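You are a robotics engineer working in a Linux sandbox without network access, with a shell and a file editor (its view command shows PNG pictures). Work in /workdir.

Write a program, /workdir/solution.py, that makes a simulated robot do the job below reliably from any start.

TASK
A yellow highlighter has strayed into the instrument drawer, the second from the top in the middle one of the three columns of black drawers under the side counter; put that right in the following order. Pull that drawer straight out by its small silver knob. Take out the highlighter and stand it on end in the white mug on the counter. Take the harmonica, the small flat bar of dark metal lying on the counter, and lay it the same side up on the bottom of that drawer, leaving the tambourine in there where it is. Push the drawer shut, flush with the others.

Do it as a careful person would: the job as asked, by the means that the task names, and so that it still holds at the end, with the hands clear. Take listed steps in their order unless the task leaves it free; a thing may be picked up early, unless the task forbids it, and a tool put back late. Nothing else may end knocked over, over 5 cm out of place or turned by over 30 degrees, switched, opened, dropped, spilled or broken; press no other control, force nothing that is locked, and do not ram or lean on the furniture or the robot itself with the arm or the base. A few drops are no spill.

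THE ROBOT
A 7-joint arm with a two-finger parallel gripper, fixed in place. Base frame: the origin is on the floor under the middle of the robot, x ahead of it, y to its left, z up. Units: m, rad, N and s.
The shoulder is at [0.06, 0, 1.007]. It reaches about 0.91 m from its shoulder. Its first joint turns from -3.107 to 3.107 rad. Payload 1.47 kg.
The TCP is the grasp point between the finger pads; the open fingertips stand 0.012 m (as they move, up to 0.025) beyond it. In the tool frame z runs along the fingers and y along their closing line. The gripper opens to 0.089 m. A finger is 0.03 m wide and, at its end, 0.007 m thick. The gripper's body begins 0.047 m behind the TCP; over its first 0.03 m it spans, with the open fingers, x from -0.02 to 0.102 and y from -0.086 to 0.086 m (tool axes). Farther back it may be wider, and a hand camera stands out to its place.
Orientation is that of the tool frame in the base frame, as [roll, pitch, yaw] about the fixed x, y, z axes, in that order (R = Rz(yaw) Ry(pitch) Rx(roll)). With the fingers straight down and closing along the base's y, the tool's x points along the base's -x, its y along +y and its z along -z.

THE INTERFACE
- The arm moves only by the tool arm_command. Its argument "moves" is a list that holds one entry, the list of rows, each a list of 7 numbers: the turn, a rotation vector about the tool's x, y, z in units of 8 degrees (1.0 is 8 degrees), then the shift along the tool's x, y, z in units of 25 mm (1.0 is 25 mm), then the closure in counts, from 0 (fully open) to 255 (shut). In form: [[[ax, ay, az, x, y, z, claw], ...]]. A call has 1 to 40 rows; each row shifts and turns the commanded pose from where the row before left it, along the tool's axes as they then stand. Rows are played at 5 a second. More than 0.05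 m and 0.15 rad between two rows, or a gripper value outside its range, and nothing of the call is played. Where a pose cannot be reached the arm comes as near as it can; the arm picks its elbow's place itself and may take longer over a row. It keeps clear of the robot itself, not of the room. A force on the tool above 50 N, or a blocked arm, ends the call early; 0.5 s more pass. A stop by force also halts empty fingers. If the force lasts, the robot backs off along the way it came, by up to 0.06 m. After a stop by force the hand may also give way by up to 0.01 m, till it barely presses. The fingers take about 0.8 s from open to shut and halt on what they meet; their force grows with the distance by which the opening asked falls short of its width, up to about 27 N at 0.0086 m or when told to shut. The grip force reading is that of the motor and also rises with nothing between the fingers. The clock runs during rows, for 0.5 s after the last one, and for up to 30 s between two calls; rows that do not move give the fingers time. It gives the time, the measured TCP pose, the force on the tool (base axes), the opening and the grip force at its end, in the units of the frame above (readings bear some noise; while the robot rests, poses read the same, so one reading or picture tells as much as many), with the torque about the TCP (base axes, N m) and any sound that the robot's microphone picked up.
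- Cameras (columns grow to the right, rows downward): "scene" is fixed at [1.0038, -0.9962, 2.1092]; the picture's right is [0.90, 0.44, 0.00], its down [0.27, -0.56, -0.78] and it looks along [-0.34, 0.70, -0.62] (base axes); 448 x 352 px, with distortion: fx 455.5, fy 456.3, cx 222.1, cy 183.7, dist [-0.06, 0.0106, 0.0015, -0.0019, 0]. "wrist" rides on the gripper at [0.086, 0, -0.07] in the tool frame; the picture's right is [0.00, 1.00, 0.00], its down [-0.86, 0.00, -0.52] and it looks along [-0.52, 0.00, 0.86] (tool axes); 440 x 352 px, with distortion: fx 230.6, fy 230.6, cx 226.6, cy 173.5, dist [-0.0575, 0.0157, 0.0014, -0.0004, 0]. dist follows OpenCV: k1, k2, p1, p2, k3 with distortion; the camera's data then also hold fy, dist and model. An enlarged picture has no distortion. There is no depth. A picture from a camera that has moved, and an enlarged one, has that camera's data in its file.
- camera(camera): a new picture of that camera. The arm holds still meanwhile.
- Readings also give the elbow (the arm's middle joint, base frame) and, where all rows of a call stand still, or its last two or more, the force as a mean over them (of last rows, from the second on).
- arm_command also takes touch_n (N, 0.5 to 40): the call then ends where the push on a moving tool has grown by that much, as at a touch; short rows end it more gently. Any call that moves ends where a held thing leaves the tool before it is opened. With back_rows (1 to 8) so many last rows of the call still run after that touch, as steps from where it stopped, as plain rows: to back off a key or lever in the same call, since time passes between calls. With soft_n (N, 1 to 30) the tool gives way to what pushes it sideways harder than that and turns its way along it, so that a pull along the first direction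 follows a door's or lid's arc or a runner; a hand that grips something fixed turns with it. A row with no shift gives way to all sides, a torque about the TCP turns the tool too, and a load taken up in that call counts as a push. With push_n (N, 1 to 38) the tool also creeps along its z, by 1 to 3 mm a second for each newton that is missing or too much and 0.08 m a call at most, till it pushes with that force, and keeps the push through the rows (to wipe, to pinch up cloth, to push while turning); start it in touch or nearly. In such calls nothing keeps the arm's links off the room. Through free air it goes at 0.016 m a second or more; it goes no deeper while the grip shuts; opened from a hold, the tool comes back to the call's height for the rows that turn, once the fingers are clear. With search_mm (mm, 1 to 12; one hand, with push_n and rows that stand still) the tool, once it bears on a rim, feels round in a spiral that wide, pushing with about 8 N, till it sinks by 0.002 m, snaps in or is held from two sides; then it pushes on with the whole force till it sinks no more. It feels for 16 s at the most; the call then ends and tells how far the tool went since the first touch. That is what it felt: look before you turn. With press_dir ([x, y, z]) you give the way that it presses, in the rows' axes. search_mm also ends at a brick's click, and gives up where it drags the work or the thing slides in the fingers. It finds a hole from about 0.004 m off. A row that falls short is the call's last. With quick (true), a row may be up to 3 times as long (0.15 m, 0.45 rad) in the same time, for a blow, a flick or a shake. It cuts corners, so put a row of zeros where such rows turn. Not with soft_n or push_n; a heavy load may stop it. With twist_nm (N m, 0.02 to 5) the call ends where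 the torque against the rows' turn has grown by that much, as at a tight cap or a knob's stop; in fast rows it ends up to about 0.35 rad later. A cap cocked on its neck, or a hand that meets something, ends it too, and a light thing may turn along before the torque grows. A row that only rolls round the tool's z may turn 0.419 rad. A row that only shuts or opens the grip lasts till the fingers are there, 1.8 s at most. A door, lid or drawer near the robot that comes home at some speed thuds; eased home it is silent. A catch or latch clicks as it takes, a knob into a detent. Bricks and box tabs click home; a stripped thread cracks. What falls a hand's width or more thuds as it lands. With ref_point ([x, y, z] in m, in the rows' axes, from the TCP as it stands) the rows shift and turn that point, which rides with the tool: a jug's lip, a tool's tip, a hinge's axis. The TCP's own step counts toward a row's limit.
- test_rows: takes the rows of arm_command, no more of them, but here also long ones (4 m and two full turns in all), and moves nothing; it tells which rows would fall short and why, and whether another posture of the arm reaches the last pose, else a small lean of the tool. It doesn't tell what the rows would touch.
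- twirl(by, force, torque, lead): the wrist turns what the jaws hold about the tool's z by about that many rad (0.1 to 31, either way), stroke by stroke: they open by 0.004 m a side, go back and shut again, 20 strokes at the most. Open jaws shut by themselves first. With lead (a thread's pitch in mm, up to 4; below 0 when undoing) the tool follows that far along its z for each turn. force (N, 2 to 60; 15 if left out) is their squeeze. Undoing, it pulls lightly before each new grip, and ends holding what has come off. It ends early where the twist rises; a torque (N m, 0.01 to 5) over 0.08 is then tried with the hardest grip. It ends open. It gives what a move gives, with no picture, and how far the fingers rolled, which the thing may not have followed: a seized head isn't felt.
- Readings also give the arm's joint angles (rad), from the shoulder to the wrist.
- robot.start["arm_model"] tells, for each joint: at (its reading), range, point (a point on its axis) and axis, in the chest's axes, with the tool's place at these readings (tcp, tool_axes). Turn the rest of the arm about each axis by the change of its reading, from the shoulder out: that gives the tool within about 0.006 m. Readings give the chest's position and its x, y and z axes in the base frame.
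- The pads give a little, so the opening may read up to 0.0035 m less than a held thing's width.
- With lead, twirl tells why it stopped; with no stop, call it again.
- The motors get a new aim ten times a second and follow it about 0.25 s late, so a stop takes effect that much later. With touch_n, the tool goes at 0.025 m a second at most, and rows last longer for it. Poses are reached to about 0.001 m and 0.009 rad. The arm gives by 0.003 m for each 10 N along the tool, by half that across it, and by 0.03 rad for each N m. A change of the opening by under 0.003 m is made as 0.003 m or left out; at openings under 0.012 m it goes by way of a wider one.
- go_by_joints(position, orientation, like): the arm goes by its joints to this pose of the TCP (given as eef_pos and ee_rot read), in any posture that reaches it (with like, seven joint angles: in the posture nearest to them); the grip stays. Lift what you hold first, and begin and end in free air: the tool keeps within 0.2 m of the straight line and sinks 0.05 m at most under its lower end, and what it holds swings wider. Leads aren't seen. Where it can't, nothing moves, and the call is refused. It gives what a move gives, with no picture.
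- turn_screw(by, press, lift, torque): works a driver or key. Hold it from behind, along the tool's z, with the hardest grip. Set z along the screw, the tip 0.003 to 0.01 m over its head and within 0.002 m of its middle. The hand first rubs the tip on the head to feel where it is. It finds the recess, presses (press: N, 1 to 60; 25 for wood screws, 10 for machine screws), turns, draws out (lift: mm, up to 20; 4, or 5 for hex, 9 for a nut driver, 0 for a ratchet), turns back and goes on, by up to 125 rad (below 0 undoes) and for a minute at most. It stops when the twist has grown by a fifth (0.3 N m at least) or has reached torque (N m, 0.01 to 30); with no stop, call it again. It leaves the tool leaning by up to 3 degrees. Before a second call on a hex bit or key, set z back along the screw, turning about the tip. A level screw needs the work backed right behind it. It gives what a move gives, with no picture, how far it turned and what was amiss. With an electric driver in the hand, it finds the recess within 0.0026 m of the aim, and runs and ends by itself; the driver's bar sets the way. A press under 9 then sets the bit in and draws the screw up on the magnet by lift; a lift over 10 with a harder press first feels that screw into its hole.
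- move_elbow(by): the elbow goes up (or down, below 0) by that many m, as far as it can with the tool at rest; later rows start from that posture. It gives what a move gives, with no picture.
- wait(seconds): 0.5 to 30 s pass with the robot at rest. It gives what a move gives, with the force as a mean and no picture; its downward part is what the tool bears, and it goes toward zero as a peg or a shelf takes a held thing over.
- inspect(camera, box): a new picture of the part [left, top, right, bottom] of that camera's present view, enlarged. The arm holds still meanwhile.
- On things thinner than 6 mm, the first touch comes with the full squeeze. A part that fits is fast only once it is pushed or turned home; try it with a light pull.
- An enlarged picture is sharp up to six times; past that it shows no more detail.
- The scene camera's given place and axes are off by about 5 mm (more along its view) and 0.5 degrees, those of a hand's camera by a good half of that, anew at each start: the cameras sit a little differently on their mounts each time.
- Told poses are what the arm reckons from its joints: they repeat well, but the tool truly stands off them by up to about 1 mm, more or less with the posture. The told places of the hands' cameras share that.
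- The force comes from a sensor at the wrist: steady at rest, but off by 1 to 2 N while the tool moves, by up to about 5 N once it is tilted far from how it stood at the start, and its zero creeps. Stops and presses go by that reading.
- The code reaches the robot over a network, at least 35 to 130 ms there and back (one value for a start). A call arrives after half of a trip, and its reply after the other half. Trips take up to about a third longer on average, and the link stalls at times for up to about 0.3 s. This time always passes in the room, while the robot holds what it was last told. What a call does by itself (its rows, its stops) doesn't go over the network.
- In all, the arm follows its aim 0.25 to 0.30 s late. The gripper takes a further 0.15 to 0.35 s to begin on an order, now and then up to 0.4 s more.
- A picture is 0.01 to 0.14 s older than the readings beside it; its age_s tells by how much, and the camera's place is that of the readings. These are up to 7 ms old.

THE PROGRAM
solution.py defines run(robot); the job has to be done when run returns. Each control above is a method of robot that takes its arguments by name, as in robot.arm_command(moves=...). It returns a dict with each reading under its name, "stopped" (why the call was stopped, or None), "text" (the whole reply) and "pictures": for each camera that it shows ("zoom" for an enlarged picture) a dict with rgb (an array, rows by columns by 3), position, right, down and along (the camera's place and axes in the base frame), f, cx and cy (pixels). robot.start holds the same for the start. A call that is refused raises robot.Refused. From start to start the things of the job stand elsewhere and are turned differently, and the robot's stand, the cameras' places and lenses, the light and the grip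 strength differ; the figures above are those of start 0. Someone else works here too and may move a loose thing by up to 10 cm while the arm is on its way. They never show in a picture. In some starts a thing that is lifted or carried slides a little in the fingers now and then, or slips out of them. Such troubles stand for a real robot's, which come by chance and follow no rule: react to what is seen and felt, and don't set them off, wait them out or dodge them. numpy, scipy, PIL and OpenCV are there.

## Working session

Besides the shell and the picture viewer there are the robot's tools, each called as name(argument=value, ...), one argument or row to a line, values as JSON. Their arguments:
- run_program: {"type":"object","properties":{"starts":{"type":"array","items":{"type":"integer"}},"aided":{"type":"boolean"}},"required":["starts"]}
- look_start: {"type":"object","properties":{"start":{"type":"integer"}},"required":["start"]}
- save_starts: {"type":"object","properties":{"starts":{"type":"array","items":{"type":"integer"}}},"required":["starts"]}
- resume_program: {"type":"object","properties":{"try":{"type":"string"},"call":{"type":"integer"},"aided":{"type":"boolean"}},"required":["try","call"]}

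Start 0 reads:
clock: 0.0
eef_pos: [0.3894, 0.1058, 1.2156]
ee_rot: [-3.142, 0.0, 3.141]
force: [0.0, 0.0, 0.0]
wrist_torque: [0.0, 0.0, 0.0]
width: 0.0888
grip_force: 0.1
joint angles: [1.639, -0.597, -0.777, 1.607, -0.438, 1.951, -2.358]
elbow: [0.106, -0.1312, 1.2701]
chest position: [-0.0, 0.0001, 1.0071]
chest axes: [[1.0, 0.0004, 0.0], [-0.0004, 1.0, 0.0], [0.0, 0.0, 1.0]]
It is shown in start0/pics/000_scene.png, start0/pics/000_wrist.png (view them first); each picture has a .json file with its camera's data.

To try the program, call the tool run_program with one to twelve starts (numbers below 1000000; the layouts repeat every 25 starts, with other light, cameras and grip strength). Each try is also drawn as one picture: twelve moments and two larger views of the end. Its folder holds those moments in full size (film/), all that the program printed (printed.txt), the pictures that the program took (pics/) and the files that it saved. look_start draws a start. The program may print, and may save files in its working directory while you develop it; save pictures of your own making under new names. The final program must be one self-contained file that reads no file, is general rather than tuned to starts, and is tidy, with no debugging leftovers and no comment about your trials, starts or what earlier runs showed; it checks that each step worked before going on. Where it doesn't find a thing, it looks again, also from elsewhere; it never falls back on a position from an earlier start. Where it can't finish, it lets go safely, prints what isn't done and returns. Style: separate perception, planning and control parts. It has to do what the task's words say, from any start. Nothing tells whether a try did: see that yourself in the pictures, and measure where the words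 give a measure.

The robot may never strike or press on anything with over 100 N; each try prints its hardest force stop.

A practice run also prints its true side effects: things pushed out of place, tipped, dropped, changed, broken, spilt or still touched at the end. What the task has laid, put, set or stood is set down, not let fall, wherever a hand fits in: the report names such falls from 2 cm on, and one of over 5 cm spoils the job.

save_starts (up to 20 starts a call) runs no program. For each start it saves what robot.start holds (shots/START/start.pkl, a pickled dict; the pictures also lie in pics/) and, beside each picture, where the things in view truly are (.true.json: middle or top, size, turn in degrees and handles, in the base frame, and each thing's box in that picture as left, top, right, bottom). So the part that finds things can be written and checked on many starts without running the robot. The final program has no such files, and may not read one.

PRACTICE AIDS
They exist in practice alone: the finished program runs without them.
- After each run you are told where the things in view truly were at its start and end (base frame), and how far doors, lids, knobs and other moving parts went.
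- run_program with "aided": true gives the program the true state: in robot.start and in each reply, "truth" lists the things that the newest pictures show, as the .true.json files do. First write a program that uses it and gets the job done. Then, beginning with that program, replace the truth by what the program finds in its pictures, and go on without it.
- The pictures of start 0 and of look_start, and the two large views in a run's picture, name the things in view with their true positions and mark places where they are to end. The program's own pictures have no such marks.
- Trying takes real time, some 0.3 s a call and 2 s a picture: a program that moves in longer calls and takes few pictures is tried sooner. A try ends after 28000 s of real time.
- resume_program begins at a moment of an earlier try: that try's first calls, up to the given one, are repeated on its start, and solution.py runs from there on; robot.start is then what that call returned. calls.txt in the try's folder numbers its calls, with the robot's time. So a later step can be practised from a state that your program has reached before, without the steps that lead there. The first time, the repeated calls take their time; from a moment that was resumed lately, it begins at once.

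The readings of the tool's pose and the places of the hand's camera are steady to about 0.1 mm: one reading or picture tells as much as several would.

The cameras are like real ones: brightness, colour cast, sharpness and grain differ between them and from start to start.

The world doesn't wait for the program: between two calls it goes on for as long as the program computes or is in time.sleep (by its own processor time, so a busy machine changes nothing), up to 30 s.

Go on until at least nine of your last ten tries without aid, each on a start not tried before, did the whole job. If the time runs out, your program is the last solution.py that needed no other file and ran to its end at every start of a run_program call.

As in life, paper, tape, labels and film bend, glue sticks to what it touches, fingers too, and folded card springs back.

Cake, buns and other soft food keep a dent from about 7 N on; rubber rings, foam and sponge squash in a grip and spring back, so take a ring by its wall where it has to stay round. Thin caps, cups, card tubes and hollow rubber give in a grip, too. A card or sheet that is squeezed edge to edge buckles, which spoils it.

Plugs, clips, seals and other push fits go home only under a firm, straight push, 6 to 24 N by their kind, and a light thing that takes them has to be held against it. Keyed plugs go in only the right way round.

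```bash
cd /workdir; ls -laR . | head -50; cat start0/pics/*.json; nproc; python3 -V
```

```text
.:
total 16
drwxr-xr-x  4 agent agent 4096 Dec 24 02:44 .
drwxr-xr-x 22 root  root  4096 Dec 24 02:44 ..
drwxr-xr-x  2 agent agent 4096 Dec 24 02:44 pics
drwxr-xr-x  3 agent agent 4096 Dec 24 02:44 start0

./pics:
total 8
drwxr-xr-x 2 agent agent 4096 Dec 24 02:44 .
drwxr-xr-x 4 agent agent 4096 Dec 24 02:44 ..

./start0:
total 12
drwxr-xr-x 3 agent agent 4096 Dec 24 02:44 .
drwxr-xr-x 4 agent agent 4096 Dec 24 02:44 ..
drwxr-xr-x 2 agent agent 4096 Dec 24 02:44 pics

./start0/pics:
total 492
drwxr-xr-x 2 agent agent   4096 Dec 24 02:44 .
drwxr-xr-x 3 agent agent   4096 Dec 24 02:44 ..
-rw-r--r-- 1 agent agent    274 Jan  1  1970 000_scene.json
-rw-r--r-- 1 agent agent 257833 Jan  1  1970 000_scene.png
-rw-r--r-- 1 agent agent    276 Jan  1  1970 000_wrist.json
-rw-r--r-- 1 agent agent 225332 Jan  1  1970 000_wrist.png
{"position": [1.0038, -0.9962, 2.1092], "right": [0.8986, 0.4389, 0.0], "down": [0.2739, -0.5608, -0.7813], "along": [-0.3429, 0.702, -0.6242], "f": 455.5, "cx": 222.1, "cy": 183.7, "fy": 456.3, "dist": [-0.06, 0.0106, 0.0015, -0.0019, 0], "model": "radial", "age_s": 0.042}{"position": [0.3032, 0.1054, 1.2852], "right": [-0.0005, 1.0, -0.0007], "down": [0.8562, 0.0008, 0.5167], "along": [0.5167, -0.0003, -0.8562], "f": 230.6, "cx": 226.6, "cy": 173.5, "fy": 230.6, "dist": [-0.0575, 0.0157, 0.0014, -0.0004, 0], "model": "radial", "age_s": 0.023}2
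Python 3.13.15
```

View /workdir/start0/pics/000_scene.png

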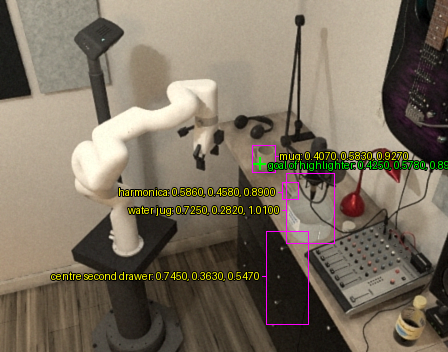

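View /workdir/start0/pics/000_wrist.png

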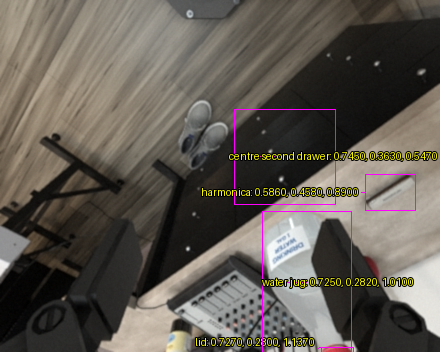

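save_starts(
  starts=[0,1,2,3,4,5,6,7,8,9,10,11,12,13,14],
)

```text
shots/0: start.pkl, pics/000_scene.true.json, pics/000_wrist.true.json
shots/1: start.pkl, pics/000_scene.true.json, pics/000_wrist.true.json
shots/2: start.pkl, pics/000_scene.true.json, pics/000_wrist.true.json
shots/3: start.pkl, pics/000_scene.true.json, pics/000_wrist.true.json
shots/4: start.pkl, pics/000_scene.true.json, pics/000_wrist.true.json
shots/5: start.pkl, pics/000_scene.true.json, pics/000_wrist.true.json
shots/6: start.pkl, pics/000_scene.true.json, pics/000_wrist.true.json
shots/7: start.pkl, pics/000_scene.true.json, pics/000_wrist.true.json
shots/8: start.pkl, pics/000_scene.true.json, pics/000_wrist.true.json
shots/9: start.pkl, pics/000_scene.true.json, pics/000_wrist.true.json
shots/10: start.pkl, pics/000_scene.true.json, pics/000_wrist.true.json
shots/11: start.pkl, pics/000_scene.true.json, pics/000_wrist.true.json
shots/12: start.pkl, pics/000_scene.true.json, pics/000_wrist.true.json
shots/13: start.pkl, pics/000_scene.true.json, pics/000_wrist.true.json
shots/14: start.pkl, pics/000_scene.true.json, pics/000_wrist.true.json
```

look_start(
  start=1,
)

```text
clock: 0.0
eef_pos: [0.3138, 0.2339, 1.2902]
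ee_rot: [3.141, 0.0, -3.14]
force: [0.0, 0.0, 0.0]
wrist_torque: [0.0, 0.0, 0.0]
width: 0.0889
grip_force: 0.1
joint angles: [0.74, -0.157, 0.005, 1.225, 0.0, 2.072, -2.398]
elbow: [0.0639, 0.0041, 1.3052]
chest position: [-0.0001, 0.0001, 1.007]
chest axes: [[1.0, 0.0004, 0.0], [-0.0004, 1.0, 0.0], [0.0, 0.0, 1.0]]
pictures: runs/002_start1/pics/000_scene.png, runs/002_start1/pics/000_wrist.png
```

```bash
cd /workdir; cat shots/0/pics/*.true.json; echo; python3 -c "
import pickle
d=pickle.load(open('shots/0/start.pkl','rb'))
for k,v in d.items():
    if k=='pictures':
        for c,p in v.items():
            print(c,{a:(b if a!='rgb' else b.shape) for a,b in p.items()})
    else: print(k,repr(v))
"; ls -R shots/0 runs
```

```text
{"time_s": 0.0, "things": [{"name": "centre second drawer", "centre": [0.745, 0.363, 0.547], "handles": [[0.641, 0.258, 0.576]], "moves": "slides", "axis": [-0.71, -0.71, 0.0], "now": 0.0, "shut_open": [0.0, 0.26], "box": [266, 231, 308, 324]}, {"name": "mug", "centre": [0.407, 0.583, 0.927], "size": [0.116, 0.078, 0.095], "yaw": 164.0, "tilt": 0, "foot_top_z": [0.88, 0.975], "handles": [[0.356, 0.597, 0.935]], "box": [252, 145, 275, 172]}, {"name": "harmonica", "centre": [0.586, 0.458, 0.89], "size": [0.102, 0.028, 0.021], "yaw": 135.0, "tilt": 0, "foot_top_z": [0.88, 0.901], "box": [282, 182, 298, 199]}, {"name": "lid", "centre": [0.727, 0.28, 1.137], "size": [0.047, 0.047, 0.013], "yaw": -45.0, "tilt": 0, "foot_top_z": [1.13, 1.143]}, {"name": "water jug", "centre": [0.725, 0.282, 1.01], "size": [0.156, 0.152, 0.26], "yaw": -45.0, "tilt": 0, "foot_top_z": [0.88, 1.14], "handles": [[0.681, 0.326, 1.09]], "box": [286, 173, 334, 243]}]}{"time_s": 0.0, "things": [{"name": "centre second drawer", "centre": [0.745, 0.363, 0.547], "handles": [[0.641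, 0.258, 0.576]], "moves": "slides", "axis": [-0.71, -0.71, 0.0], "now": 0.0, "shut_open": [0.0, 0.26], "box": [234, 109, 335, 204]}, {"name": "mug", "centre": [0.407, 0.583, 0.927], "size": [0.116, 0.078, 0.095], "yaw": 164.0, "tilt": 0, "foot_top_z": [0.88, 0.975], "handles": [[0.356, 0.597, 0.935]]}, {"name": "harmonica", "centre": [0.586, 0.458, 0.89], "size": [0.102, 0.028, 0.021], "yaw": 135.0, "tilt": 0, "foot_top_z": [0.88, 0.901], "box": [365, 174, 415, 210]}, {"name": "lid", "centre": [0.727, 0.28, 1.137], "size": [0.047, 0.047, 0.013], "yaw": -45.0, "tilt": 0, "foot_top_z": [1.13, 1.143], "box": [321, 347, 353, 356]}, {"name": "water jug", "centre": [0.725, 0.282, 1.01], "size": [0.156, 0.152, 0.26], "yaw": -45.0, "tilt": 0, "foot_top_z": [0.88, 1.14], "handles": [[0.681, 0.326, 1.09]], "box": [262, 211, 351, 354]}]}
stopped None
text 'clock: 0.0\neef_pos: [0.3894, 0.1058, 1.2156]\nee_rot: [-3.142, 0.0, 3.141]\nforce: [0.0, 0.0, 0.0]\nwrist_torque: [0.0, 0.0, 0.0]\nwidth: 0.0888\ngrip_force: 0.1\njoint angles: [1.639, -0.597, -0.777, 1.607, -0.438, 1.951, -2.358]\nelbow: [0.106, -0.1312, 1.2701]\nchest position: [-0.0, 0.0001, 1.0071]\nchest axes: [[1.0, 0.0004, 0.0], [-0.0004, 1.0, 0.0], [0.0, 0.0, 1.0]]'
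clock 0.0
eef_pos [0.3894, 0.1058, 1.2156]
ee_rot [-3.142, 0.0, 3.141]
force [0.0, 0.0, 0.0]
wrist_torque [0.0, 0.0, 0.0]
width 0.0888
grip_force 0.1
joint angles [1.639, -0.597, -0.777, 1.607, -0.438, 1.951, -2.358]
elbow [0.106, -0.1312, 1.2701]
chest position [-0.0, 0.0001, 1.0071]
chest axes [[1.0, 0.0004, 0.0], [-0.0004, 1.0, 0.0], [0.0, 0.0, 1.0]]
scene {'position': array([ 1.0038, -0.9962,  2.1092]), 'right': array([0.8986, 0.4389, 0.    ]), 'down': array([ 0.2739, -0.5608, -0.7813]), 'along': array([-0.3429,  0.702 , -0.6242]), 'f': 455.5, 'cx': 222.1, 'cy': 183.7, 'fy': 456.3, 'dist': array([-0.06  ,  0.0106,  0.0015, -0.0019,  0.    ]), 'model': 'radial', 'age_s': 0.042, 'rgb': (352, 448, 3)}
wrist {'position': array([0.3032, 0.1054, 1.2852]), 'right': array([-5.e-04,  1.e+00, -7.e-04]), 'down': array([8.562e-01, 8.000e-04, 5.167e-01]), 'along': array([ 5.167e-01, -3.000e-04, -8.562e-01]), 'f': 230.6, 'cx': 226.6, 'cy': 173.5, 'fy': 230.6, 'dist': array([-0.0575,  0.0157,  0.0014, -0.0004,  0.    ]), 'model': 'radial', 'age_s': 0.023, 'rgb': (352, 440, 3)}
arm_model {'at': [1.63852, -0.5969, -0.77685, 1.60727, -0.4386, 1.95093, -2.35777], 'range': [[-3.05433, 3.05433], [-2.02458, 2.05949], [-3.05433, 3.05433], [-0.05236, 3.15905], [-3.05433, 3.05433], [-1.65806, 3.10669], [-3.05433, 3.05433]], 'point': [[0.06, 0.0, 0.0], [0.06, 0.0, 0.0], [0.0712, -0.1643, 0.2423], [0.1058, -0.1309, 0.2634], [0.3358, 0.0521, 0.4554], [0.3358, 0.0521, 0.4554], [0.3897, 0.1057, 0.3584]], 'axis': [[0.0, 0.0, 1.0], [-0.9977, -0.0677, 0.0], [0.0381, -0.5608, 0.8271], [-0.7507, 0.5302, 0.3941], [0.6577, 0.6559, 0.3704], [-0.706, 0.7082, -0.0004], [-0.0002, -0.0008, -1.0]], 'slides': [False, False, False, False, False, False, False], 'tcp': [0.3896, 0.1055, 0.2086], 'tool_axes': [[-1.0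, 0.0, 0.0002], [0.0, 1.0, -0.0008], [-0.0002, -0.0008, -1.0]]}
runs:
002_start1

runs/002_start1:
pics

runs/002_start1/pics:
000_scene.json
000_scene.png
000_wrist.json
000_wrist.png

shots/0:
pics
start.pkl

shots/0/pics:
000_scene.json
000_scene.png
000_scene.true.json
000_wrist.json
000_wrist.png
000_wrist.true.json
```

View /workdir/runs/002_start1/pics/000_scene.png

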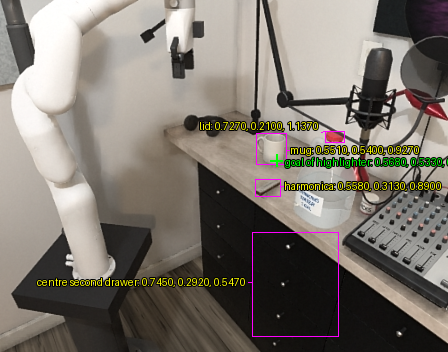

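View /workdir/runs/002_start1/pics/000_wrist.png

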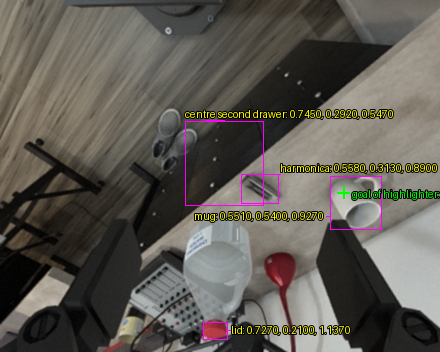

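```bash
cd /workdir; python3 -c "
import pickle,json,numpy as np
for s in range(15):
    d=pickle.load(open(f'shots/{s}/start.pkl','rb'))
    t=json.load(open(f'shots/{s}/pics/000_scene.true.json'))['things']
    print(s,'eef',d['eef_pos'],d['ee_rot'],'chest',d['chest position'],'cam',d['pictures']['scene']['position'],d['pictures']['scene']['f'],d['pictures']['scene']['rgb'].shape,d['pictures']['wrist']['f'],d['pictures']['wrist']['rgb'].shape)
    for x in t:
        print('    ',x['name'],x['centre'],x.get('size'),x.get('yaw'),x.get('handles'),x.get('axis'),x.get('shut_open'),x.get('foot_top_z'))
"
python3 -c "
import pickle,numpy as np,cv2
for cam in ['scene','wrist']:
  for k in range(2):
    ims=[]
    for s in range(k*8,min(15,k*8+8)):
        d=pickle.load(open(f'/workdir/shots/{s}/start.pkl','rb'))
        im=d['pictures'][cam]['rgb'][:,:,::-1].copy()
        o=np.zeros((360,480,3),np.uint8); o[:im.shape[0],:im.shape[1]]=im[:360,:480]
        cv2.putText(o,str(s),(5,20),0,0.7,(0,255,255),2)
        ims.append(o)
    while len(ims)<8: ims.append(ims[0]*0)
    cv2.imwrite(f'/workdir/pics/all_{cam}{k}.png',np.vstack([np.hstack(ims[:4]),np.hstack(ims[4:])]))
"
```

```text
0 eef [0.3894, 0.1058, 1.2156] [-3.142, 0.0, 3.141] chest [-0.0, 0.0001, 1.0071] cam [ 1.0038 -0.9962  2.1092] 455.5 (352, 448, 3) 230.6 (352, 440, 3)
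     centre second drawer [0.745, 0.363, 0.547] None None [[0.641, 0.258, 0.576]] [-0.71, -0.71, 0.0] [0.0, 0.26] None
     mug [0.407, 0.583, 0.927] [0.116, 0.078, 0.095] 164.0 [[0.356, 0.597, 0.935]] None None [0.88, 0.975]
     harmonica [0.586, 0.458, 0.89] [0.102, 0.028, 0.021] 135.0 None None None [0.88, 0.901]
     lid [0.727, 0.28, 1.137] [0.047, 0.047, 0.013] -45.0 None None None [1.13, 1.143]
     water jug [0.725, 0.282, 1.01] [0.156, 0.152, 0.26] -45.0 [[0.681, 0.326, 1.09]] None None [0.88, 1.14]
1 eef [0.3138, 0.2339, 1.2902] [3.141, 0.0, -3.14] chest [-0.0001, 0.0001, 1.007] cam [ 0.5647 -0.6655  1.527 ] 343.9 (352, 448, 3) 230.6 (352, 440, 3)
     centre second drawer [0.745, 0.292, 0.547] None None [[0.641, 0.188, 0.576]] [-0.71, -0.71, 0.0] [0.0, 0.26] None
     mug [0.551, 0.54, 0.927] [0.116, 0.078, 0.095] 157.0 [[0.502, 0.561, 0.935]] None None [0.88, 0.975]
     harmonica [0.558, 0.313, 0.89] [0.102, 0.028, 0.021] 53.0 None None None [0.88, 0.901]
     lid [0.727, 0.21, 1.137] [0.047, 0.047, 0.013] -45.0 None None None [1.13, 1.143]
2 eef [0.3203, -0.0005, 1.248] [-3.141, 0.002, -3.141] chest [-0.0001, -0.0001, 1.0071] cam [ 0.5359 -0.5796  1.5456] 343.9 (352, 448, 3) 230.6 (352, 440, 3)
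     centre second drawer [0.675, 0.362, 0.547] None None [[0.571, 0.258, 0.576]] [-0.71, -0.71, 0.0] [0.0, 0.26] None
     mug [0.381, 0.599, 0.927] [0.116, 0.078, 0.095] -168.0 [[0.329, 0.587, 0.935]] None None [0.88, 0.975]
     harmonica [0.564, 0.491, 0.89] [0.102, 0.028, 0.021] 17.0 None None None [0.88, 0.901]
3 eef [0.311, 0.0764, 1.2669] [3.141, 0.0, -3.141] chest [0.0001, 0.0, 1.0069] cam [ 0.5944 -0.6314  1.5266] 351.4 (352, 448, 3) 230.6 (352, 440, 3)
     centre second drawer [0.71, 0.327, 0.547] None None [[0.606, 0.223, 0.576]] [-0.71, -0.71, 0.0] [0.0, 0.26] None
     mug [0.609, 0.556, 0.927] [0.116, 0.078, 0.095] 44.0 [[0.648, 0.593, 0.935]] None None [0.88, 0.975]
     harmonica [0.481, 0.565, 0.89] [0.102, 0.028, 0.021] 5.0 None None None [0.88, 0.901]
     lid [0.691, 0.245, 1.137] [0.047, 0.047, 0.013] -45.0 None None None [1.13, 1.143]
4 eef [0.1009, 0.3045, 1.2905] [3.14, 0.0, -3.141] chest [0.0003, -0.0, 1.007] cam [ 0.5194 -0.4569  1.7498] 343.9 (352, 448, 3) 230.6 (352, 440, 3)
     centre second drawer [0.675, 0.292, 0.547] None None [[0.571, 0.187, 0.576]] [-0.71, -0.71, 0.0] [0.0, 0.26] None
     mug [0.398, 0.521, 0.927] [0.116, 0.078, 0.095] -97.0 [[0.392, 0.468, 0.935]] None None [0.88, 0.975]
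     harmonica [0.53, 0.395, 0.89] [0.102, 0.028, 0.021] -103.0 None None None [0.88, 0.901]
5 eef [0.3934, -0.102, 1.1941] [3.142, 0.0, -3.14] chest [-0.0002, 0.0002, 1.0069] cam [ 0.5536 -0.5752  1.6075] 360.3 (352, 448, 3) 230.6 (352, 440, 3)
     centre second drawer [0.71, 0.327, 0.547] None None [[0.606, 0.223, 0.576]] [-0.71, -0.71, 0.0] [0.0, 0.26] None
     mug [0.595, 0.469, 0.927] [0.116, 0.078, 0.095] 158.0 [[0.545, 0.489, 0.935]] None None [0.88, 0.975]
     harmonica [0.421, 0.439, 0.89] [0.102, 0.028, 0.021] 176.0 None None None [0.88, 0.901]
6 eef [0.1404, 0.3656, 1.2428] [3.142, -0.002, -3.142] chest [0.0001, -0.0, 1.007] cam [ 0.2766 -0.6134  1.5254] 335.2 (352, 448, 3) 230.6 (352, 440, 3)
     centre second drawer [0.71, 0.327, 0.547] None None [[0.606, 0.223, 0.576]] [-0.71, -0.71, 0.0] [0.0, 0.26] None
     mug [0.585, 0.467, 0.927] [0.116, 0.078, 0.095] 178.0 [[0.531, 0.469, 0.935]] None None [0.88, 0.975]
     harmonica [0.523, 0.641, 0.89] [0.102, 0.028, 0.021] 15.0 None None None [0.88, 0.901]
7 eef [0.3809, -0.0913, 1.2336] [-3.141, 0.0, -3.141] chest [0.0001, 0.0, 1.0069] cam [-0.3827 -1.1862  2.0976] 455.5 (352, 448, 3) 230.6 (352, 440, 3)
     centre second drawer [0.733, -0.221, 0.547] None None [[0.586, -0.221, 0.576]] [-1.0, 0.0, 0.0] [0.0, 0.26] None
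     mug [0.839, 0.049, 0.927] [0.116, 0.078, 0.095] -24.0 [[0.888, 0.027, 0.935]] None None [0.88, 0.975]
     harmonica [0.835, -0.074, 0.89] [0.102, 0.028, 0.021] -170.0 None None None [0.88, 0.901]
     lid [0.662, -0.266, 1.137] [0.047, 0.047, 0.013] -90.0 None None None [1.13, 1.143]
     water jug [0.662, -0.264, 1.01] [0.156, 0.152, 0.26] -90.0 [[0.662, -0.201, 1.09]] None None [0.88, 1.14]
8 eef [0.3145, -0.06, 1.2956] [3.141, 0.0, -3.14] chest [-0.0001, 0.0001, 1.007] cam [ 0.3824 -0.5389  1.6497] 358.8 (352, 448, 3) 230.6 (352, 440, 3)
     centre second drawer [0.639, 0.327, 0.547] None None [[0.535, 0.223, 0.576]] [-0.71, -0.71, 0.0] [0.0, 0.26] None
     mug [0.494, 0.389, 0.927] [0.116, 0.078, 0.095] -155.0 [[0.445, 0.366, 0.935]] None None [0.88, 0.975]
     harmonica [0.488, 0.584, 0.89] [0.102, 0.028, 0.021] -12.0 None None None [0.88, 0.901]
9 eef [0.3144, 0.2556, 1.1892] [3.142, 0.0, 3.14] chest [0.0001, 0.0, 1.0068] cam [ 0.3575 -0.6952  1.4223] 352.9 (352, 448, 3) 230.6 (352, 440, 3)
     centre second drawer [0.71, 0.327, 0.547] None None [[0.606, 0.223, 0.576]] [-0.71, -0.71, 0.0] [0.0, 0.26] None
     mug [0.458, 0.419, 0.927] [0.116, 0.078, 0.095] -120.0 [[0.431, 0.372, 0.935]] None None [0.88, 0.975]
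     harmonica [0.608, 0.474, 0.89] [0.102, 0.028, 0.021] 38.0 None None None [0.88, 0.901]
     lid [0.692, 0.245, 1.137] [0.047, 0.047, 0.013] -45.0 None None None [1.13, 1.143]
     water jug [0.69, 0.246, 1.01] [0.156, 0.152, 0.26] -45.0 [[0.646, 0.291, 1.09]] None None [0.88, 1.14]
10 eef [0.3188, 0.0249, 1.2276] [-3.141, 0.0, -3.141] chest [-0.0, 0.0001, 1.0069] cam [ 0.7528 -0.8904  1.6558] 455.5 (352, 448, 3) 230.6 (352, 440, 3)
     centre second drawer [0.674, 0.363, 0.547] None None [[0.57, 0.258, 0.576]] [-0.71, -0.71, 0.0] [0.0, 0.26] None
     mug [0.526, 0.538, 0.927] [0.116, 0.078, 0.095] -58.0 [[0.554, 0.493, 0.935]] None None [0.88, 0.975]
     harmonica [0.374, 0.602, 0.89] [0.102, 0.028, 0.021] -45.0 None None None [0.88, 0.901]
     lid [0.656, 0.28, 1.137] [0.047, 0.047, 0.013] -45.0 None None None [1.13, 1.143]
11 eef [0.2878, 0.142, 1.188] [-3.141, 0.002, -3.141] chest [-0.0002, -0.0001, 1.0069] cam [-0.0059 -0.8307  1.6505] 343.9 (352, 448, 3) 230.6 (352, 440, 3)
     centre second drawer [0.683, -0.321, 0.547] None None [[0.536, -0.321, 0.576]] [-1.0, 0.0, 0.0] [0.0, 0.26] None
     mug [0.602, 0.053, 0.927] [0.116, 0.078, 0.095] -176.0 [[0.549, 0.049, 0.935]] None None [0.88, 0.975]
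     harmonica [0.726, 0.066, 0.89] [0.102, 0.028, 0.021] 116.0 None None None [0.88, 0.901]
12 eef [0.4234, -0.0689, 1.1934] [-3.14, -0.002, 3.14] chest [0.0001, -0.0001, 1.0071] cam [ 0.4898 -0.6282  1.5284] 335.8 (352, 448, 3) 230.6 (352, 440, 3)
     centre second drawer [0.71, 0.327, 0.547] None None [[0.606, 0.223, 0.576]] [-0.71, -0.71, 0.0] [0.0, 0.26] None
     mug [0.472, 0.656, 0.927] [0.116, 0.078, 0.095] 155.0 [[0.424, 0.679, 0.935]] None None [0.88, 0.975]
     harmonica [0.57, 0.375, 0.89] [0.102, 0.028, 0.021] 124.0 None None None [0.88, 0.901]
     lid [0.692, 0.245, 1.137] [0.047, 0.047, 0.013] -45.0 None None None [1.13, 1.143]
13 eef [0.2562, 0.3855, 1.2154] [3.142, 0.0, -3.142] chest [-0.0001, -0.0001, 1.007] cam [ 0.5935 -0.6001  1.6056] 356.3 (352, 448, 3) 230.6 (352, 440, 3)
     centre second drawer [0.675, 0.292, 0.547] None None [[0.571, 0.187, 0.576]] [-0.71, -0.71, 0.0] [0.0, 0.26] None
     mug [0.417, 0.466, 0.927] [0.116, 0.078, 0.095] 58.0 [[0.446, 0.511, 0.935]] None None [0.88, 0.975]
     harmonica [0.566, 0.504, 0.89] [0.102, 0.028, 0.021] -169.0 None None None [0.88, 0.901]
     lid [0.656, 0.209, 1.137] [0.047, 0.047, 0.013] -45.0 None None None [1.13, 1.143]
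14 eef [0.2999, 0.1129, 1.2417] [3.14, 0.002, 3.141] chest [-0.0001, -0.0001, 1.007] cam [ 0.7106 -0.286   1.7116] 329.6 (352, 448, 3) 230.6 (352, 440, 3)
     centre second drawer [0.471, 0.533, 0.547] None None [[0.471, 0.386, 0.576]] [0.0, -1.0, 0.0] [0.0, 0.26] None
     mug [0.095, 0.579, 0.927] [0.116, 0.078, 0.095] -179.0 [[0.042, 0.577, 0.935]] None None [0.88, 0.975]
     harmonica [0.291, 0.601, 0.89] [0.102, 0.028, 0.021] -155.0 None None None [0.88, 0.901]
     lid [0.516, 0.462, 1.137] [0.047, 0.047, 0.013] 0.0 None None None [1.13, 1.143]
```

View /workdir/pics/all_scene0.png

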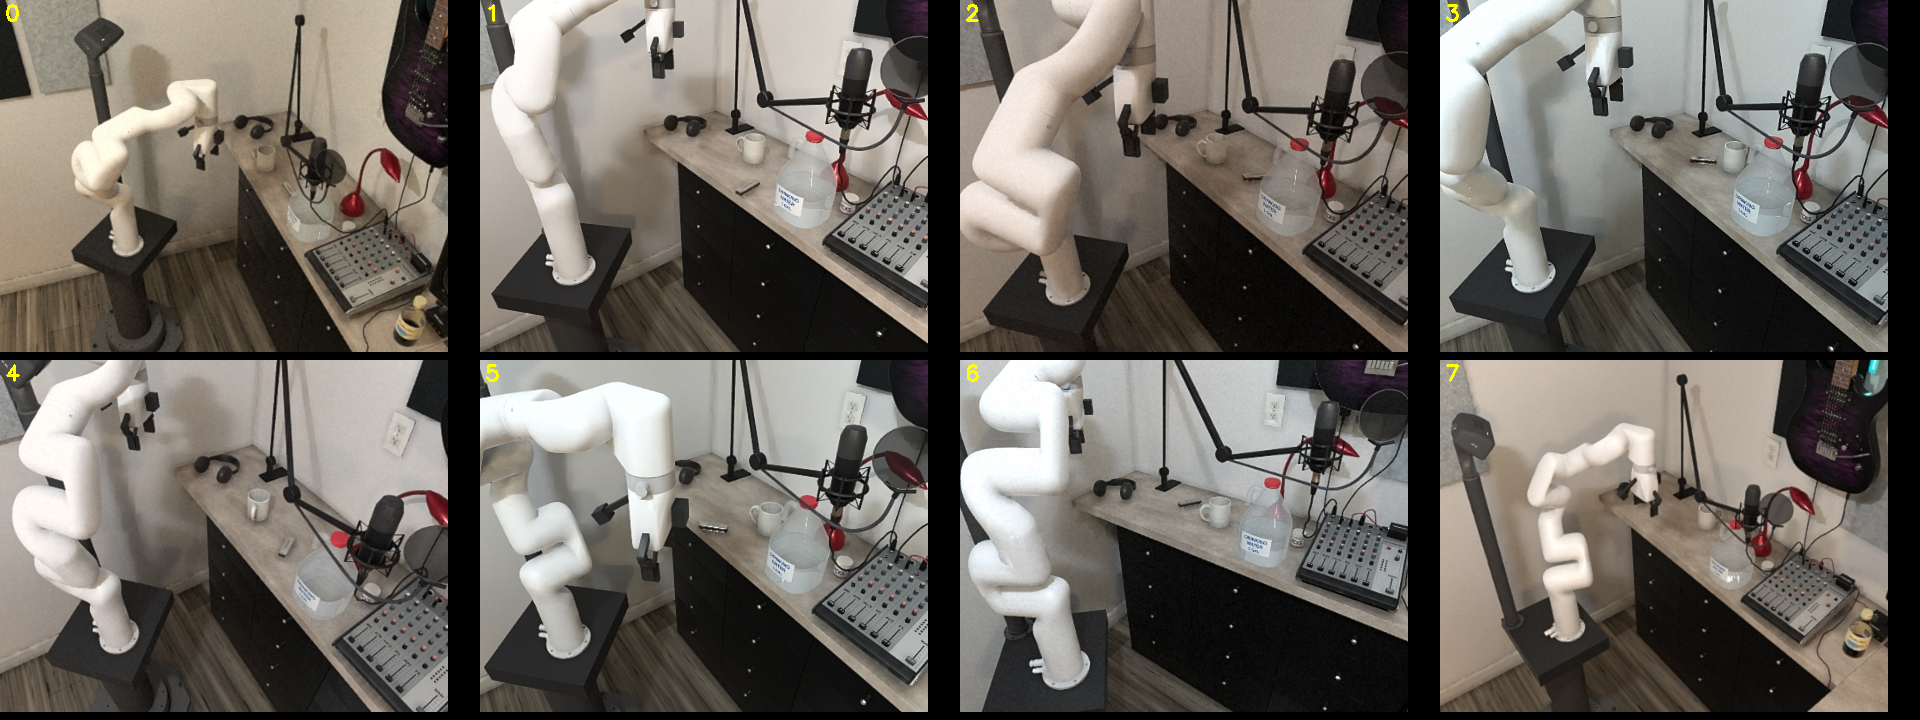

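View /workdir/pics/all_scene1.png

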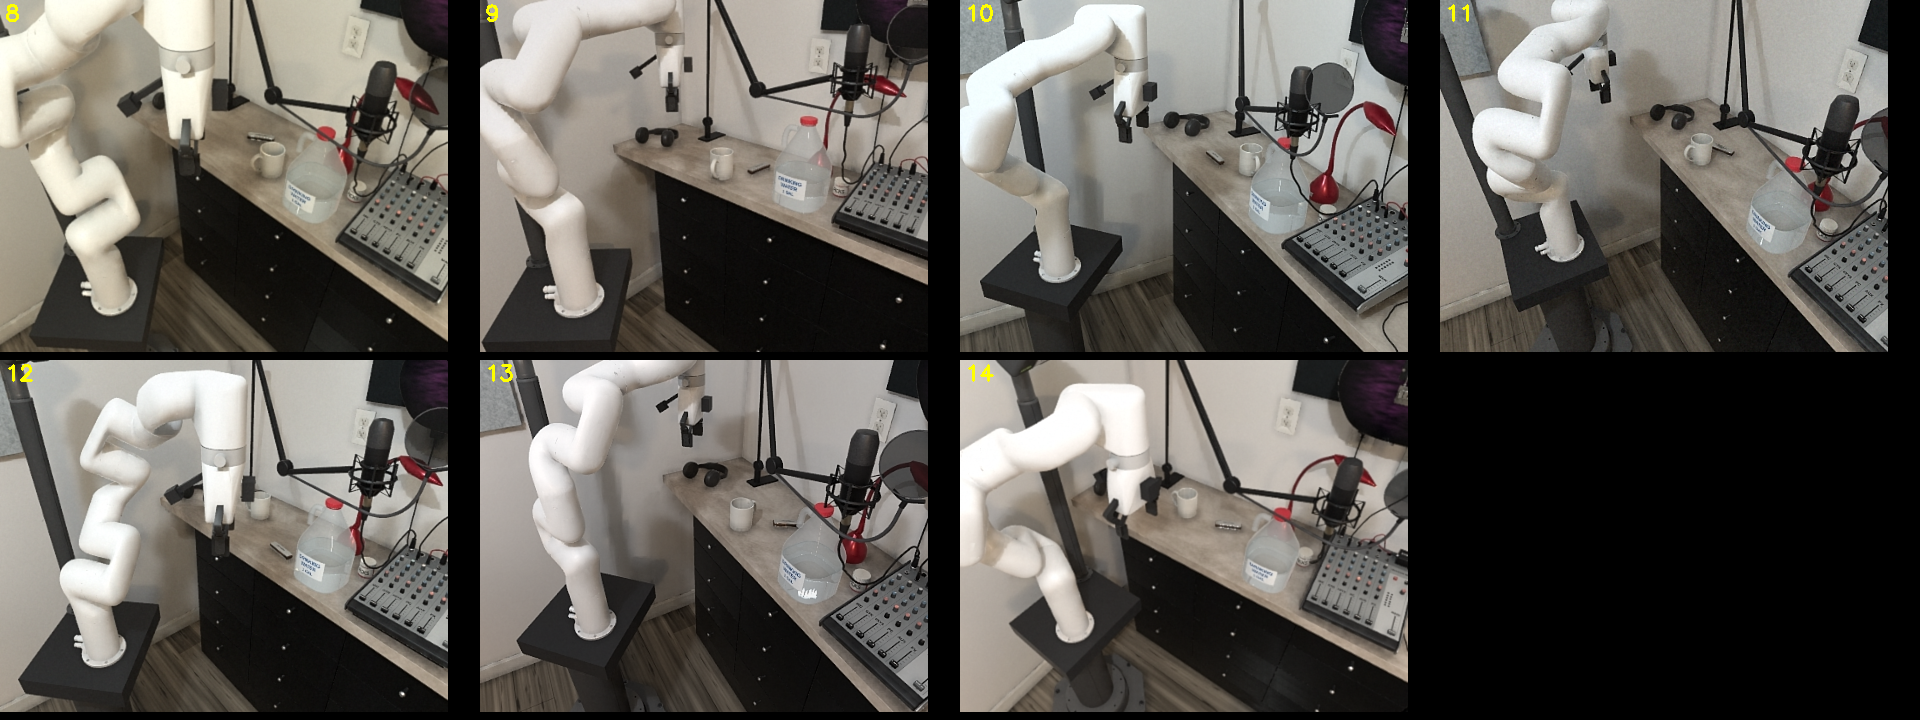

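View /workdir/pics/all_wrist0.png

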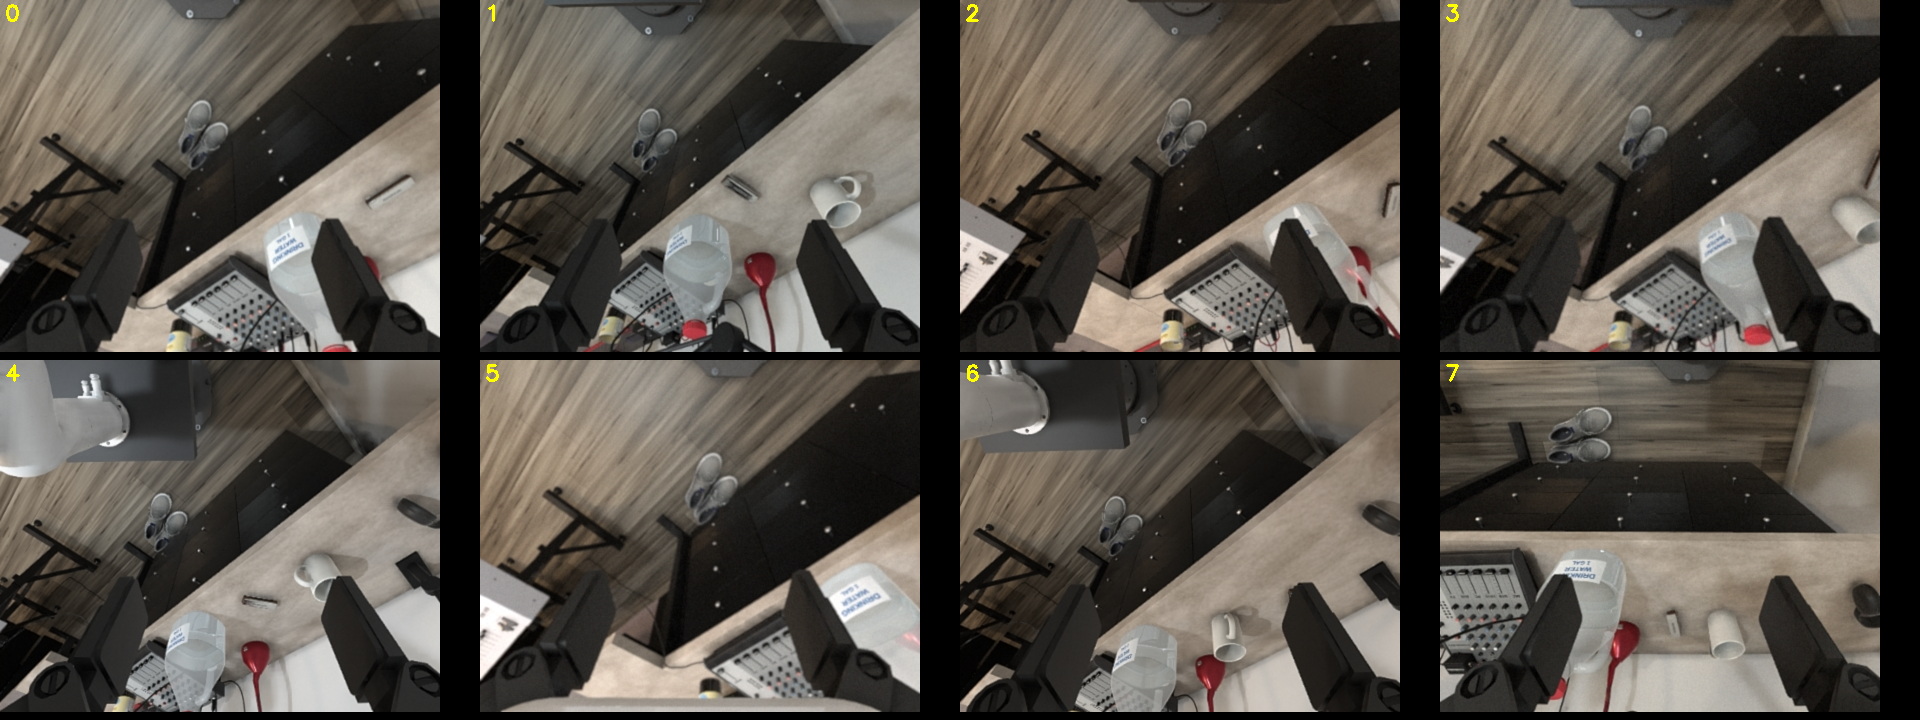

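View /workdir/pics/all_wrist1.png

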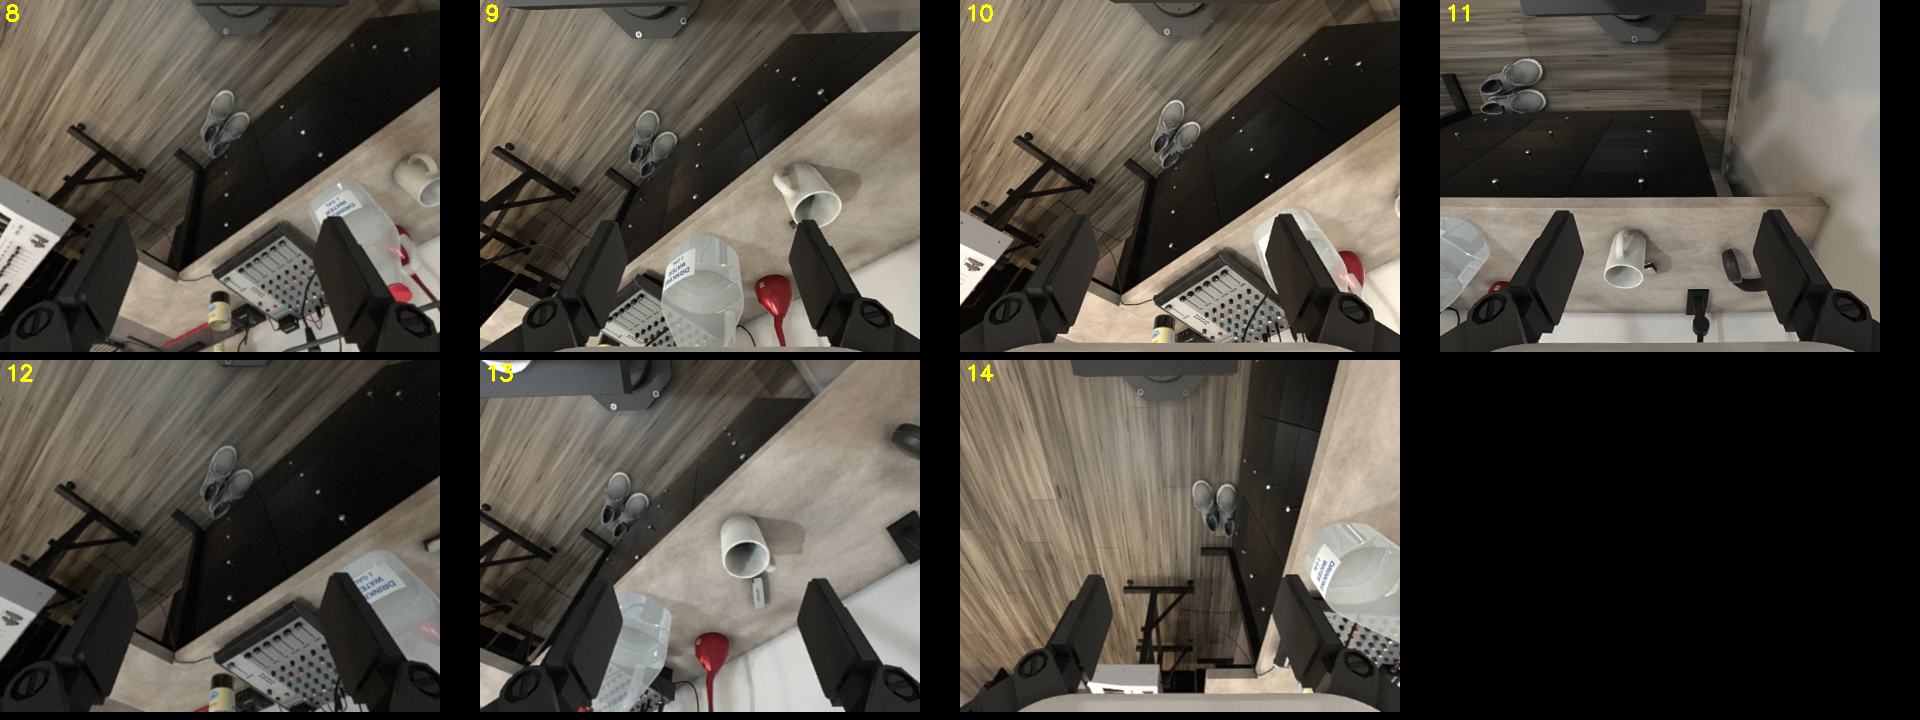

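```bash
cd /workdir; python3 -c "
import pickle,json,numpy as np
np.set_printoptions(precision=3,suppress=True)
for s in range(15):
    d=pickle.load(open(f'shots/{s}/start.pkl','rb'))
    t={x['name']:x for c in ['scene','wrist'] for x in json.load(open(f'shots/{s}/pics/000_{c}.true.json'))['things']}
    dr=t['centre second drawer']; k=np.array(dr['handles'][0]); a=-np.array(dr['axis']); a/=np.linalg.norm(a)
    l=np.array([-a[1],a[0],0]); R=np.array([a,l,[0,0,1]]); o=np.array([k[0],k[1],0]); yaw=np.degrees(np.arctan2(a[1],a[0]))
    f=lambda p:R@(np.array(p)-o)
    print(s,'yaw',yaw,'robot',f([0,0,0])[:2],'mug',f(t['mug']['centre'])[:2],(t['mug']['yaw']-yaw+180)%360-180,'harm',f(t['harmonica']['centre'])[:2],(t['harmonica']['yaw']-yaw+180)%360-180,'jug',f(t['water jug']['centre'])[:2] if 'water jug' in t else None, 'eef',f(d['eef_pos']),'cam',f(d['pictures']['scene']['position']), d['joint angles'])
"
```

```text
0 yaw 45.0 robot [-0.636  0.271] mug [0.064 0.395] 119.0 harm [0.103 0.18 ] 90.0 jug [ 0.076 -0.042] eef [-0.286  0.07   1.216] cam [-0.63  -1.143  2.109] [1.639, -0.597, -0.777, 1.607, -0.438, 1.951, -2.358]
1 yaw 45.0 robot [-0.586  0.32 ] mug [0.185 0.313] 112.0 harm [0.03  0.147] 8.0 jug None eef [-0.199  0.264  1.29 ] cam [-0.657 -0.55   1.527] [0.74, -0.157, 0.005, 1.225, 0.0, 2.072, -2.398]
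2 yaw 45.0 robot [-0.586  0.221] mug [0.107 0.375] 147.0 harm [0.16 0.17] -28.0 jug None eef [-0.36  -0.006  1.248] cam [-0.617 -0.567  1.546] [1.873, -1.012, -0.51, 1.576, -0.663, 2.4, -2.079]
3 yaw 45.0 robot [-0.586  0.271] mug [0.238 0.233] -1.0 harm [0.153 0.33 ] -40.0 jug None eef [-0.312  0.105  1.267] cam [-0.612 -0.596  1.527] [1.391, -0.628, -0.504, 1.555, -0.34, 2.128, -2.356]
4 yaw 45.0 robot [-0.536  0.272] mug [0.114 0.359] -142.0 harm [0.118 0.176] -148.0 jug None eef [-0.249  0.415  1.29 ] cam [-0.492 -0.419  1.75 ] [1.408, -0.283, 0.019, 1.346, 0.007, 2.077, -1.71]
5 yaw 45.0 robot [-0.586  0.271] mug [0.166 0.182] 113.0 harm [0.022 0.284] 131.0 jug None eef [-0.38  -0.079  1.194] cam [-0.601 -0.527  1.607] [-0.628, -0.358, 0.239, 1.724, 0.084, 1.765, 2.752]
6 yaw 45.0 robot [-0.586  0.271] mug [0.158 0.187] 133.0 harm [0.237 0.354] -30.0 jug None eef [-0.228  0.43   1.243] cam [-0.824 -0.359  1.525] [1.349, -0.178, 0.002, 1.417, 0.002, 1.904, -1.789]
7 yaw -0.0 robot [-0.586  0.221] mug [0.253 0.27 ] -24.0 harm [0.249 0.147] -170.0 jug [ 0.076 -0.043] eef [-0.205  0.13   1.234] cam [-0.969 -0.965  2.098] [-1.943, -0.789, 0.761, 1.524, 0.625, 2.149, 2.164]
8 yaw 45.0 robot [-0.536  0.221] mug [0.088 0.146] 160.0 harm [0.222 0.288] -57.0 jug None eef [-0.356 -0.044  1.296] cam [-0.647 -0.431  1.65 ] [-0.726, -0.426, 0.269, 1.417, 0.131, 2.133, 2.73]
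9 yaw 45.0 robot [-0.586  0.271] mug [0.034 0.243] -165.0 harm [0.179 0.176] -7.0 jug [ 0.076 -0.043] eef [-0.183  0.229  1.189] cam [-0.825 -0.474  1.422] [0.78, -0.311, 0.005, 1.714, 0.002, 1.74, -2.354]
10 yaw 45.0 robot [-0.585  0.221] mug [0.167 0.229] -103.0 harm [0.105 0.382] -90.0 jug None eef [-0.342  0.013  1.228] cam [-0.683 -0.941  1.656] [1.189, -0.738, -0.494, 1.747, -0.365, 2.04, -2.503]
11 yaw -0.0 robot [-0.536  0.321] mug [0.066 0.374] -176.0 harm [0.19  0.387] 116.0 jug None eef [-0.248  0.463  1.188] cam [-0.542 -0.51   1.651] [1.031, -0.635, -0.26, 1.927, -0.161, 1.829, -2.363]
12 yaw 45.0 robot [-0.586  0.271] mug [0.211 0.401] 110.0 harm [0.082 0.133] 79.0 jug None eef [-0.336 -0.077  1.193] cam [-0.684 -0.52   1.528] [-1.812, -0.763, 0.876, 1.614, 0.62, 1.995, 2.332]
13 yaw 45.0 robot [-0.536  0.272] mug [0.088 0.306] 13.0 harm [0.221 0.228] 146.0 jug None eef [-0.082  0.363  1.215] cam [-0.541 -0.572  1.606] [1.065, -0.028, 0.035, 1.346, 0.002, 1.824, -2.042]
14 yaw 90.0 robot [-0.386  0.471] mug [0.193 0.376] 91.0 harm [0.215 0.18 ] 115.0 jug None eef [-0.273  0.171  1.242] cam [-0.672 -0.24   1.712] [1.187, -0.595, -0.38, 1.691, -0.23, 1.998, -2.372]
```

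```bash
mkdir -p /workdir/dev && cd /workdir && cat > dev/base.py <<'EOF'
import numpy as np, pickle, json
from scipy.spatial.transform import Rotation as Rot
np.set_printoptions(precision=4,suppress=True,linewidth=200)
Z=np.array([0,0,1.])
def unit(v): return np.asarray(v,float)/np.linalg.norm(v)
class Arm:
    def __init__(s,robot):
        s.r=robot; s.claw=0; s.upd(robot.start); s.shots=[]
    def upd(s,o):
        s.o=o; s.p=np.array(o['eef_pos']); s.R=Rot.from_euler('xyz',o['ee_rot']).as_matrix(); return o
    def rows(s,p,R,step=0.04,turn=0.13,p0=None,R0=None):
        p0=s.p if p0 is None else p0; R0=s.R if R0 is None else R0
        rv=Rot.from_matrix(R0.T@R).as_rotvec()
        n=max(1,int(np.ceil(max(np.linalg.norm(p-p0)/step,np.linalg.norm(rv)/turn))))
        out=[]
        for i in range(n):
            Ri=R0@Rot.from_rotvec(rv*i/n).as_matrix()
            out.append([*(rv/n/np.radians(8)),*(Ri.T@(p-p0)/n/0.025),s.claw])
        return [[float(x) for x in r] for r in out]
    def move(s,p,R=None,step=0.04,turn=0.13,**kw):
        R=s.R if R is None else R; p=np.asarray(p,float)
        rows=s.rows(p,R,step,turn)
        for i in range(0,len(rows),40):
            o=s.upd(s.r.arm_command(moves=[rows[i:i+40]],**kw))
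            if o['stopped']: break
        print('move',p,'err',s.p-p,np.degrees(Rot.from_matrix(R.T@s.R).as_rotvec()),'F',o['force'],'w',o['width'],'stop',o['stopped'],'q',o['joint angles'],'t',o['clock'],list(o.get('pictures',{})))
        return o
    def grip(s,c,n=1):
        s.claw=c
        o=s.upd(s.r.arm_command(moves=[[[0,0,0,0,0,0,c]]*n]))
        print('grip',c,o['width'],o['grip_force'],o['force'],s.p); return o
    def shot(s,cam='wrist',box=None,tag=''):
        o=s.r.camera(camera=cam) if box is None else s.r.inspect(camera=cam,box=box)
        o['tag']=tag; s.shots.append(o); return o
    def save(s,name='shots.pkl'):
        pickle.dump(s.shots,open(name,'wb'))
def tool(heading,tilt):
    """fingers tilted from straight down toward heading; camera on the back side"""
    h=np.array([np.cos(heading),np.sin(heading),0])
    z=-Z*np.cos(tilt)+h*np.sin(tilt); y=np.cross(Z,h)
    return np.array([np.cross(y,z),y,z]).T
def things(o):
    t=o.get('truth'); 
    if isinstance(t,dict): t=t.get('things',t)
    return {x['name']:x for x in t}
EOF
cat > solution.py <<'EOF'
import sys,os
sys.path.insert(0,'/workdir/dev')
from base import *
def run(robot):
    print(os.getcwd(), [m for m in dir(robot) if not m.startswith('_')])
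    print(robot.start['truth'])
    A=Arm(robot); T=things(robot.start)
    dr=T['centre second drawer']; k=np.array(dr['handles'][0]); a=-unit(dr['axis']); l=np.cross(Z,a); yaw=np.arctan2(a[1],a[0])
    P=lambda x,y,z: np.array([k[0],k[1],z])+a*x+l*y
    A.shot('scene'); A.shot('scene',[150,60,270,180])
    o=A.move(P(-0.25,0.1,1.1),tool(yaw,0.6)); print(o['text']); A.shot()
    A.move(P(-0.25,0.1,1.15),tool(yaw,1.2)); A.shot()
    A.move(P(-0.25,0.35,1.15),tool(yaw,1.2)); A.shot()
    A.move(P(-0.25,-0.1,1.15),tool(yaw+0.3,1.2)); A.shot()
    A.move(P(-0.25,0.0,0.9),tool(yaw,0.5)); A.shot()
    A.move(P(-0.2,0.0,0.7),tool(yaw,0.7)); A.shot()
    A.move(P(-0.06,0.0,0.6),tool(yaw,0.8)); A.shot(); A.shot('wrist',[160,110,290,230]); A.shot('scene');  A.shot('scene',[200,200,350,350])
    print(robot.test_rows(moves=[[[0,0,0,0,0,1,0],[0,0,0,0,0,30,0]]]))
    A.save()
EOF
```

```text
(no output)
```

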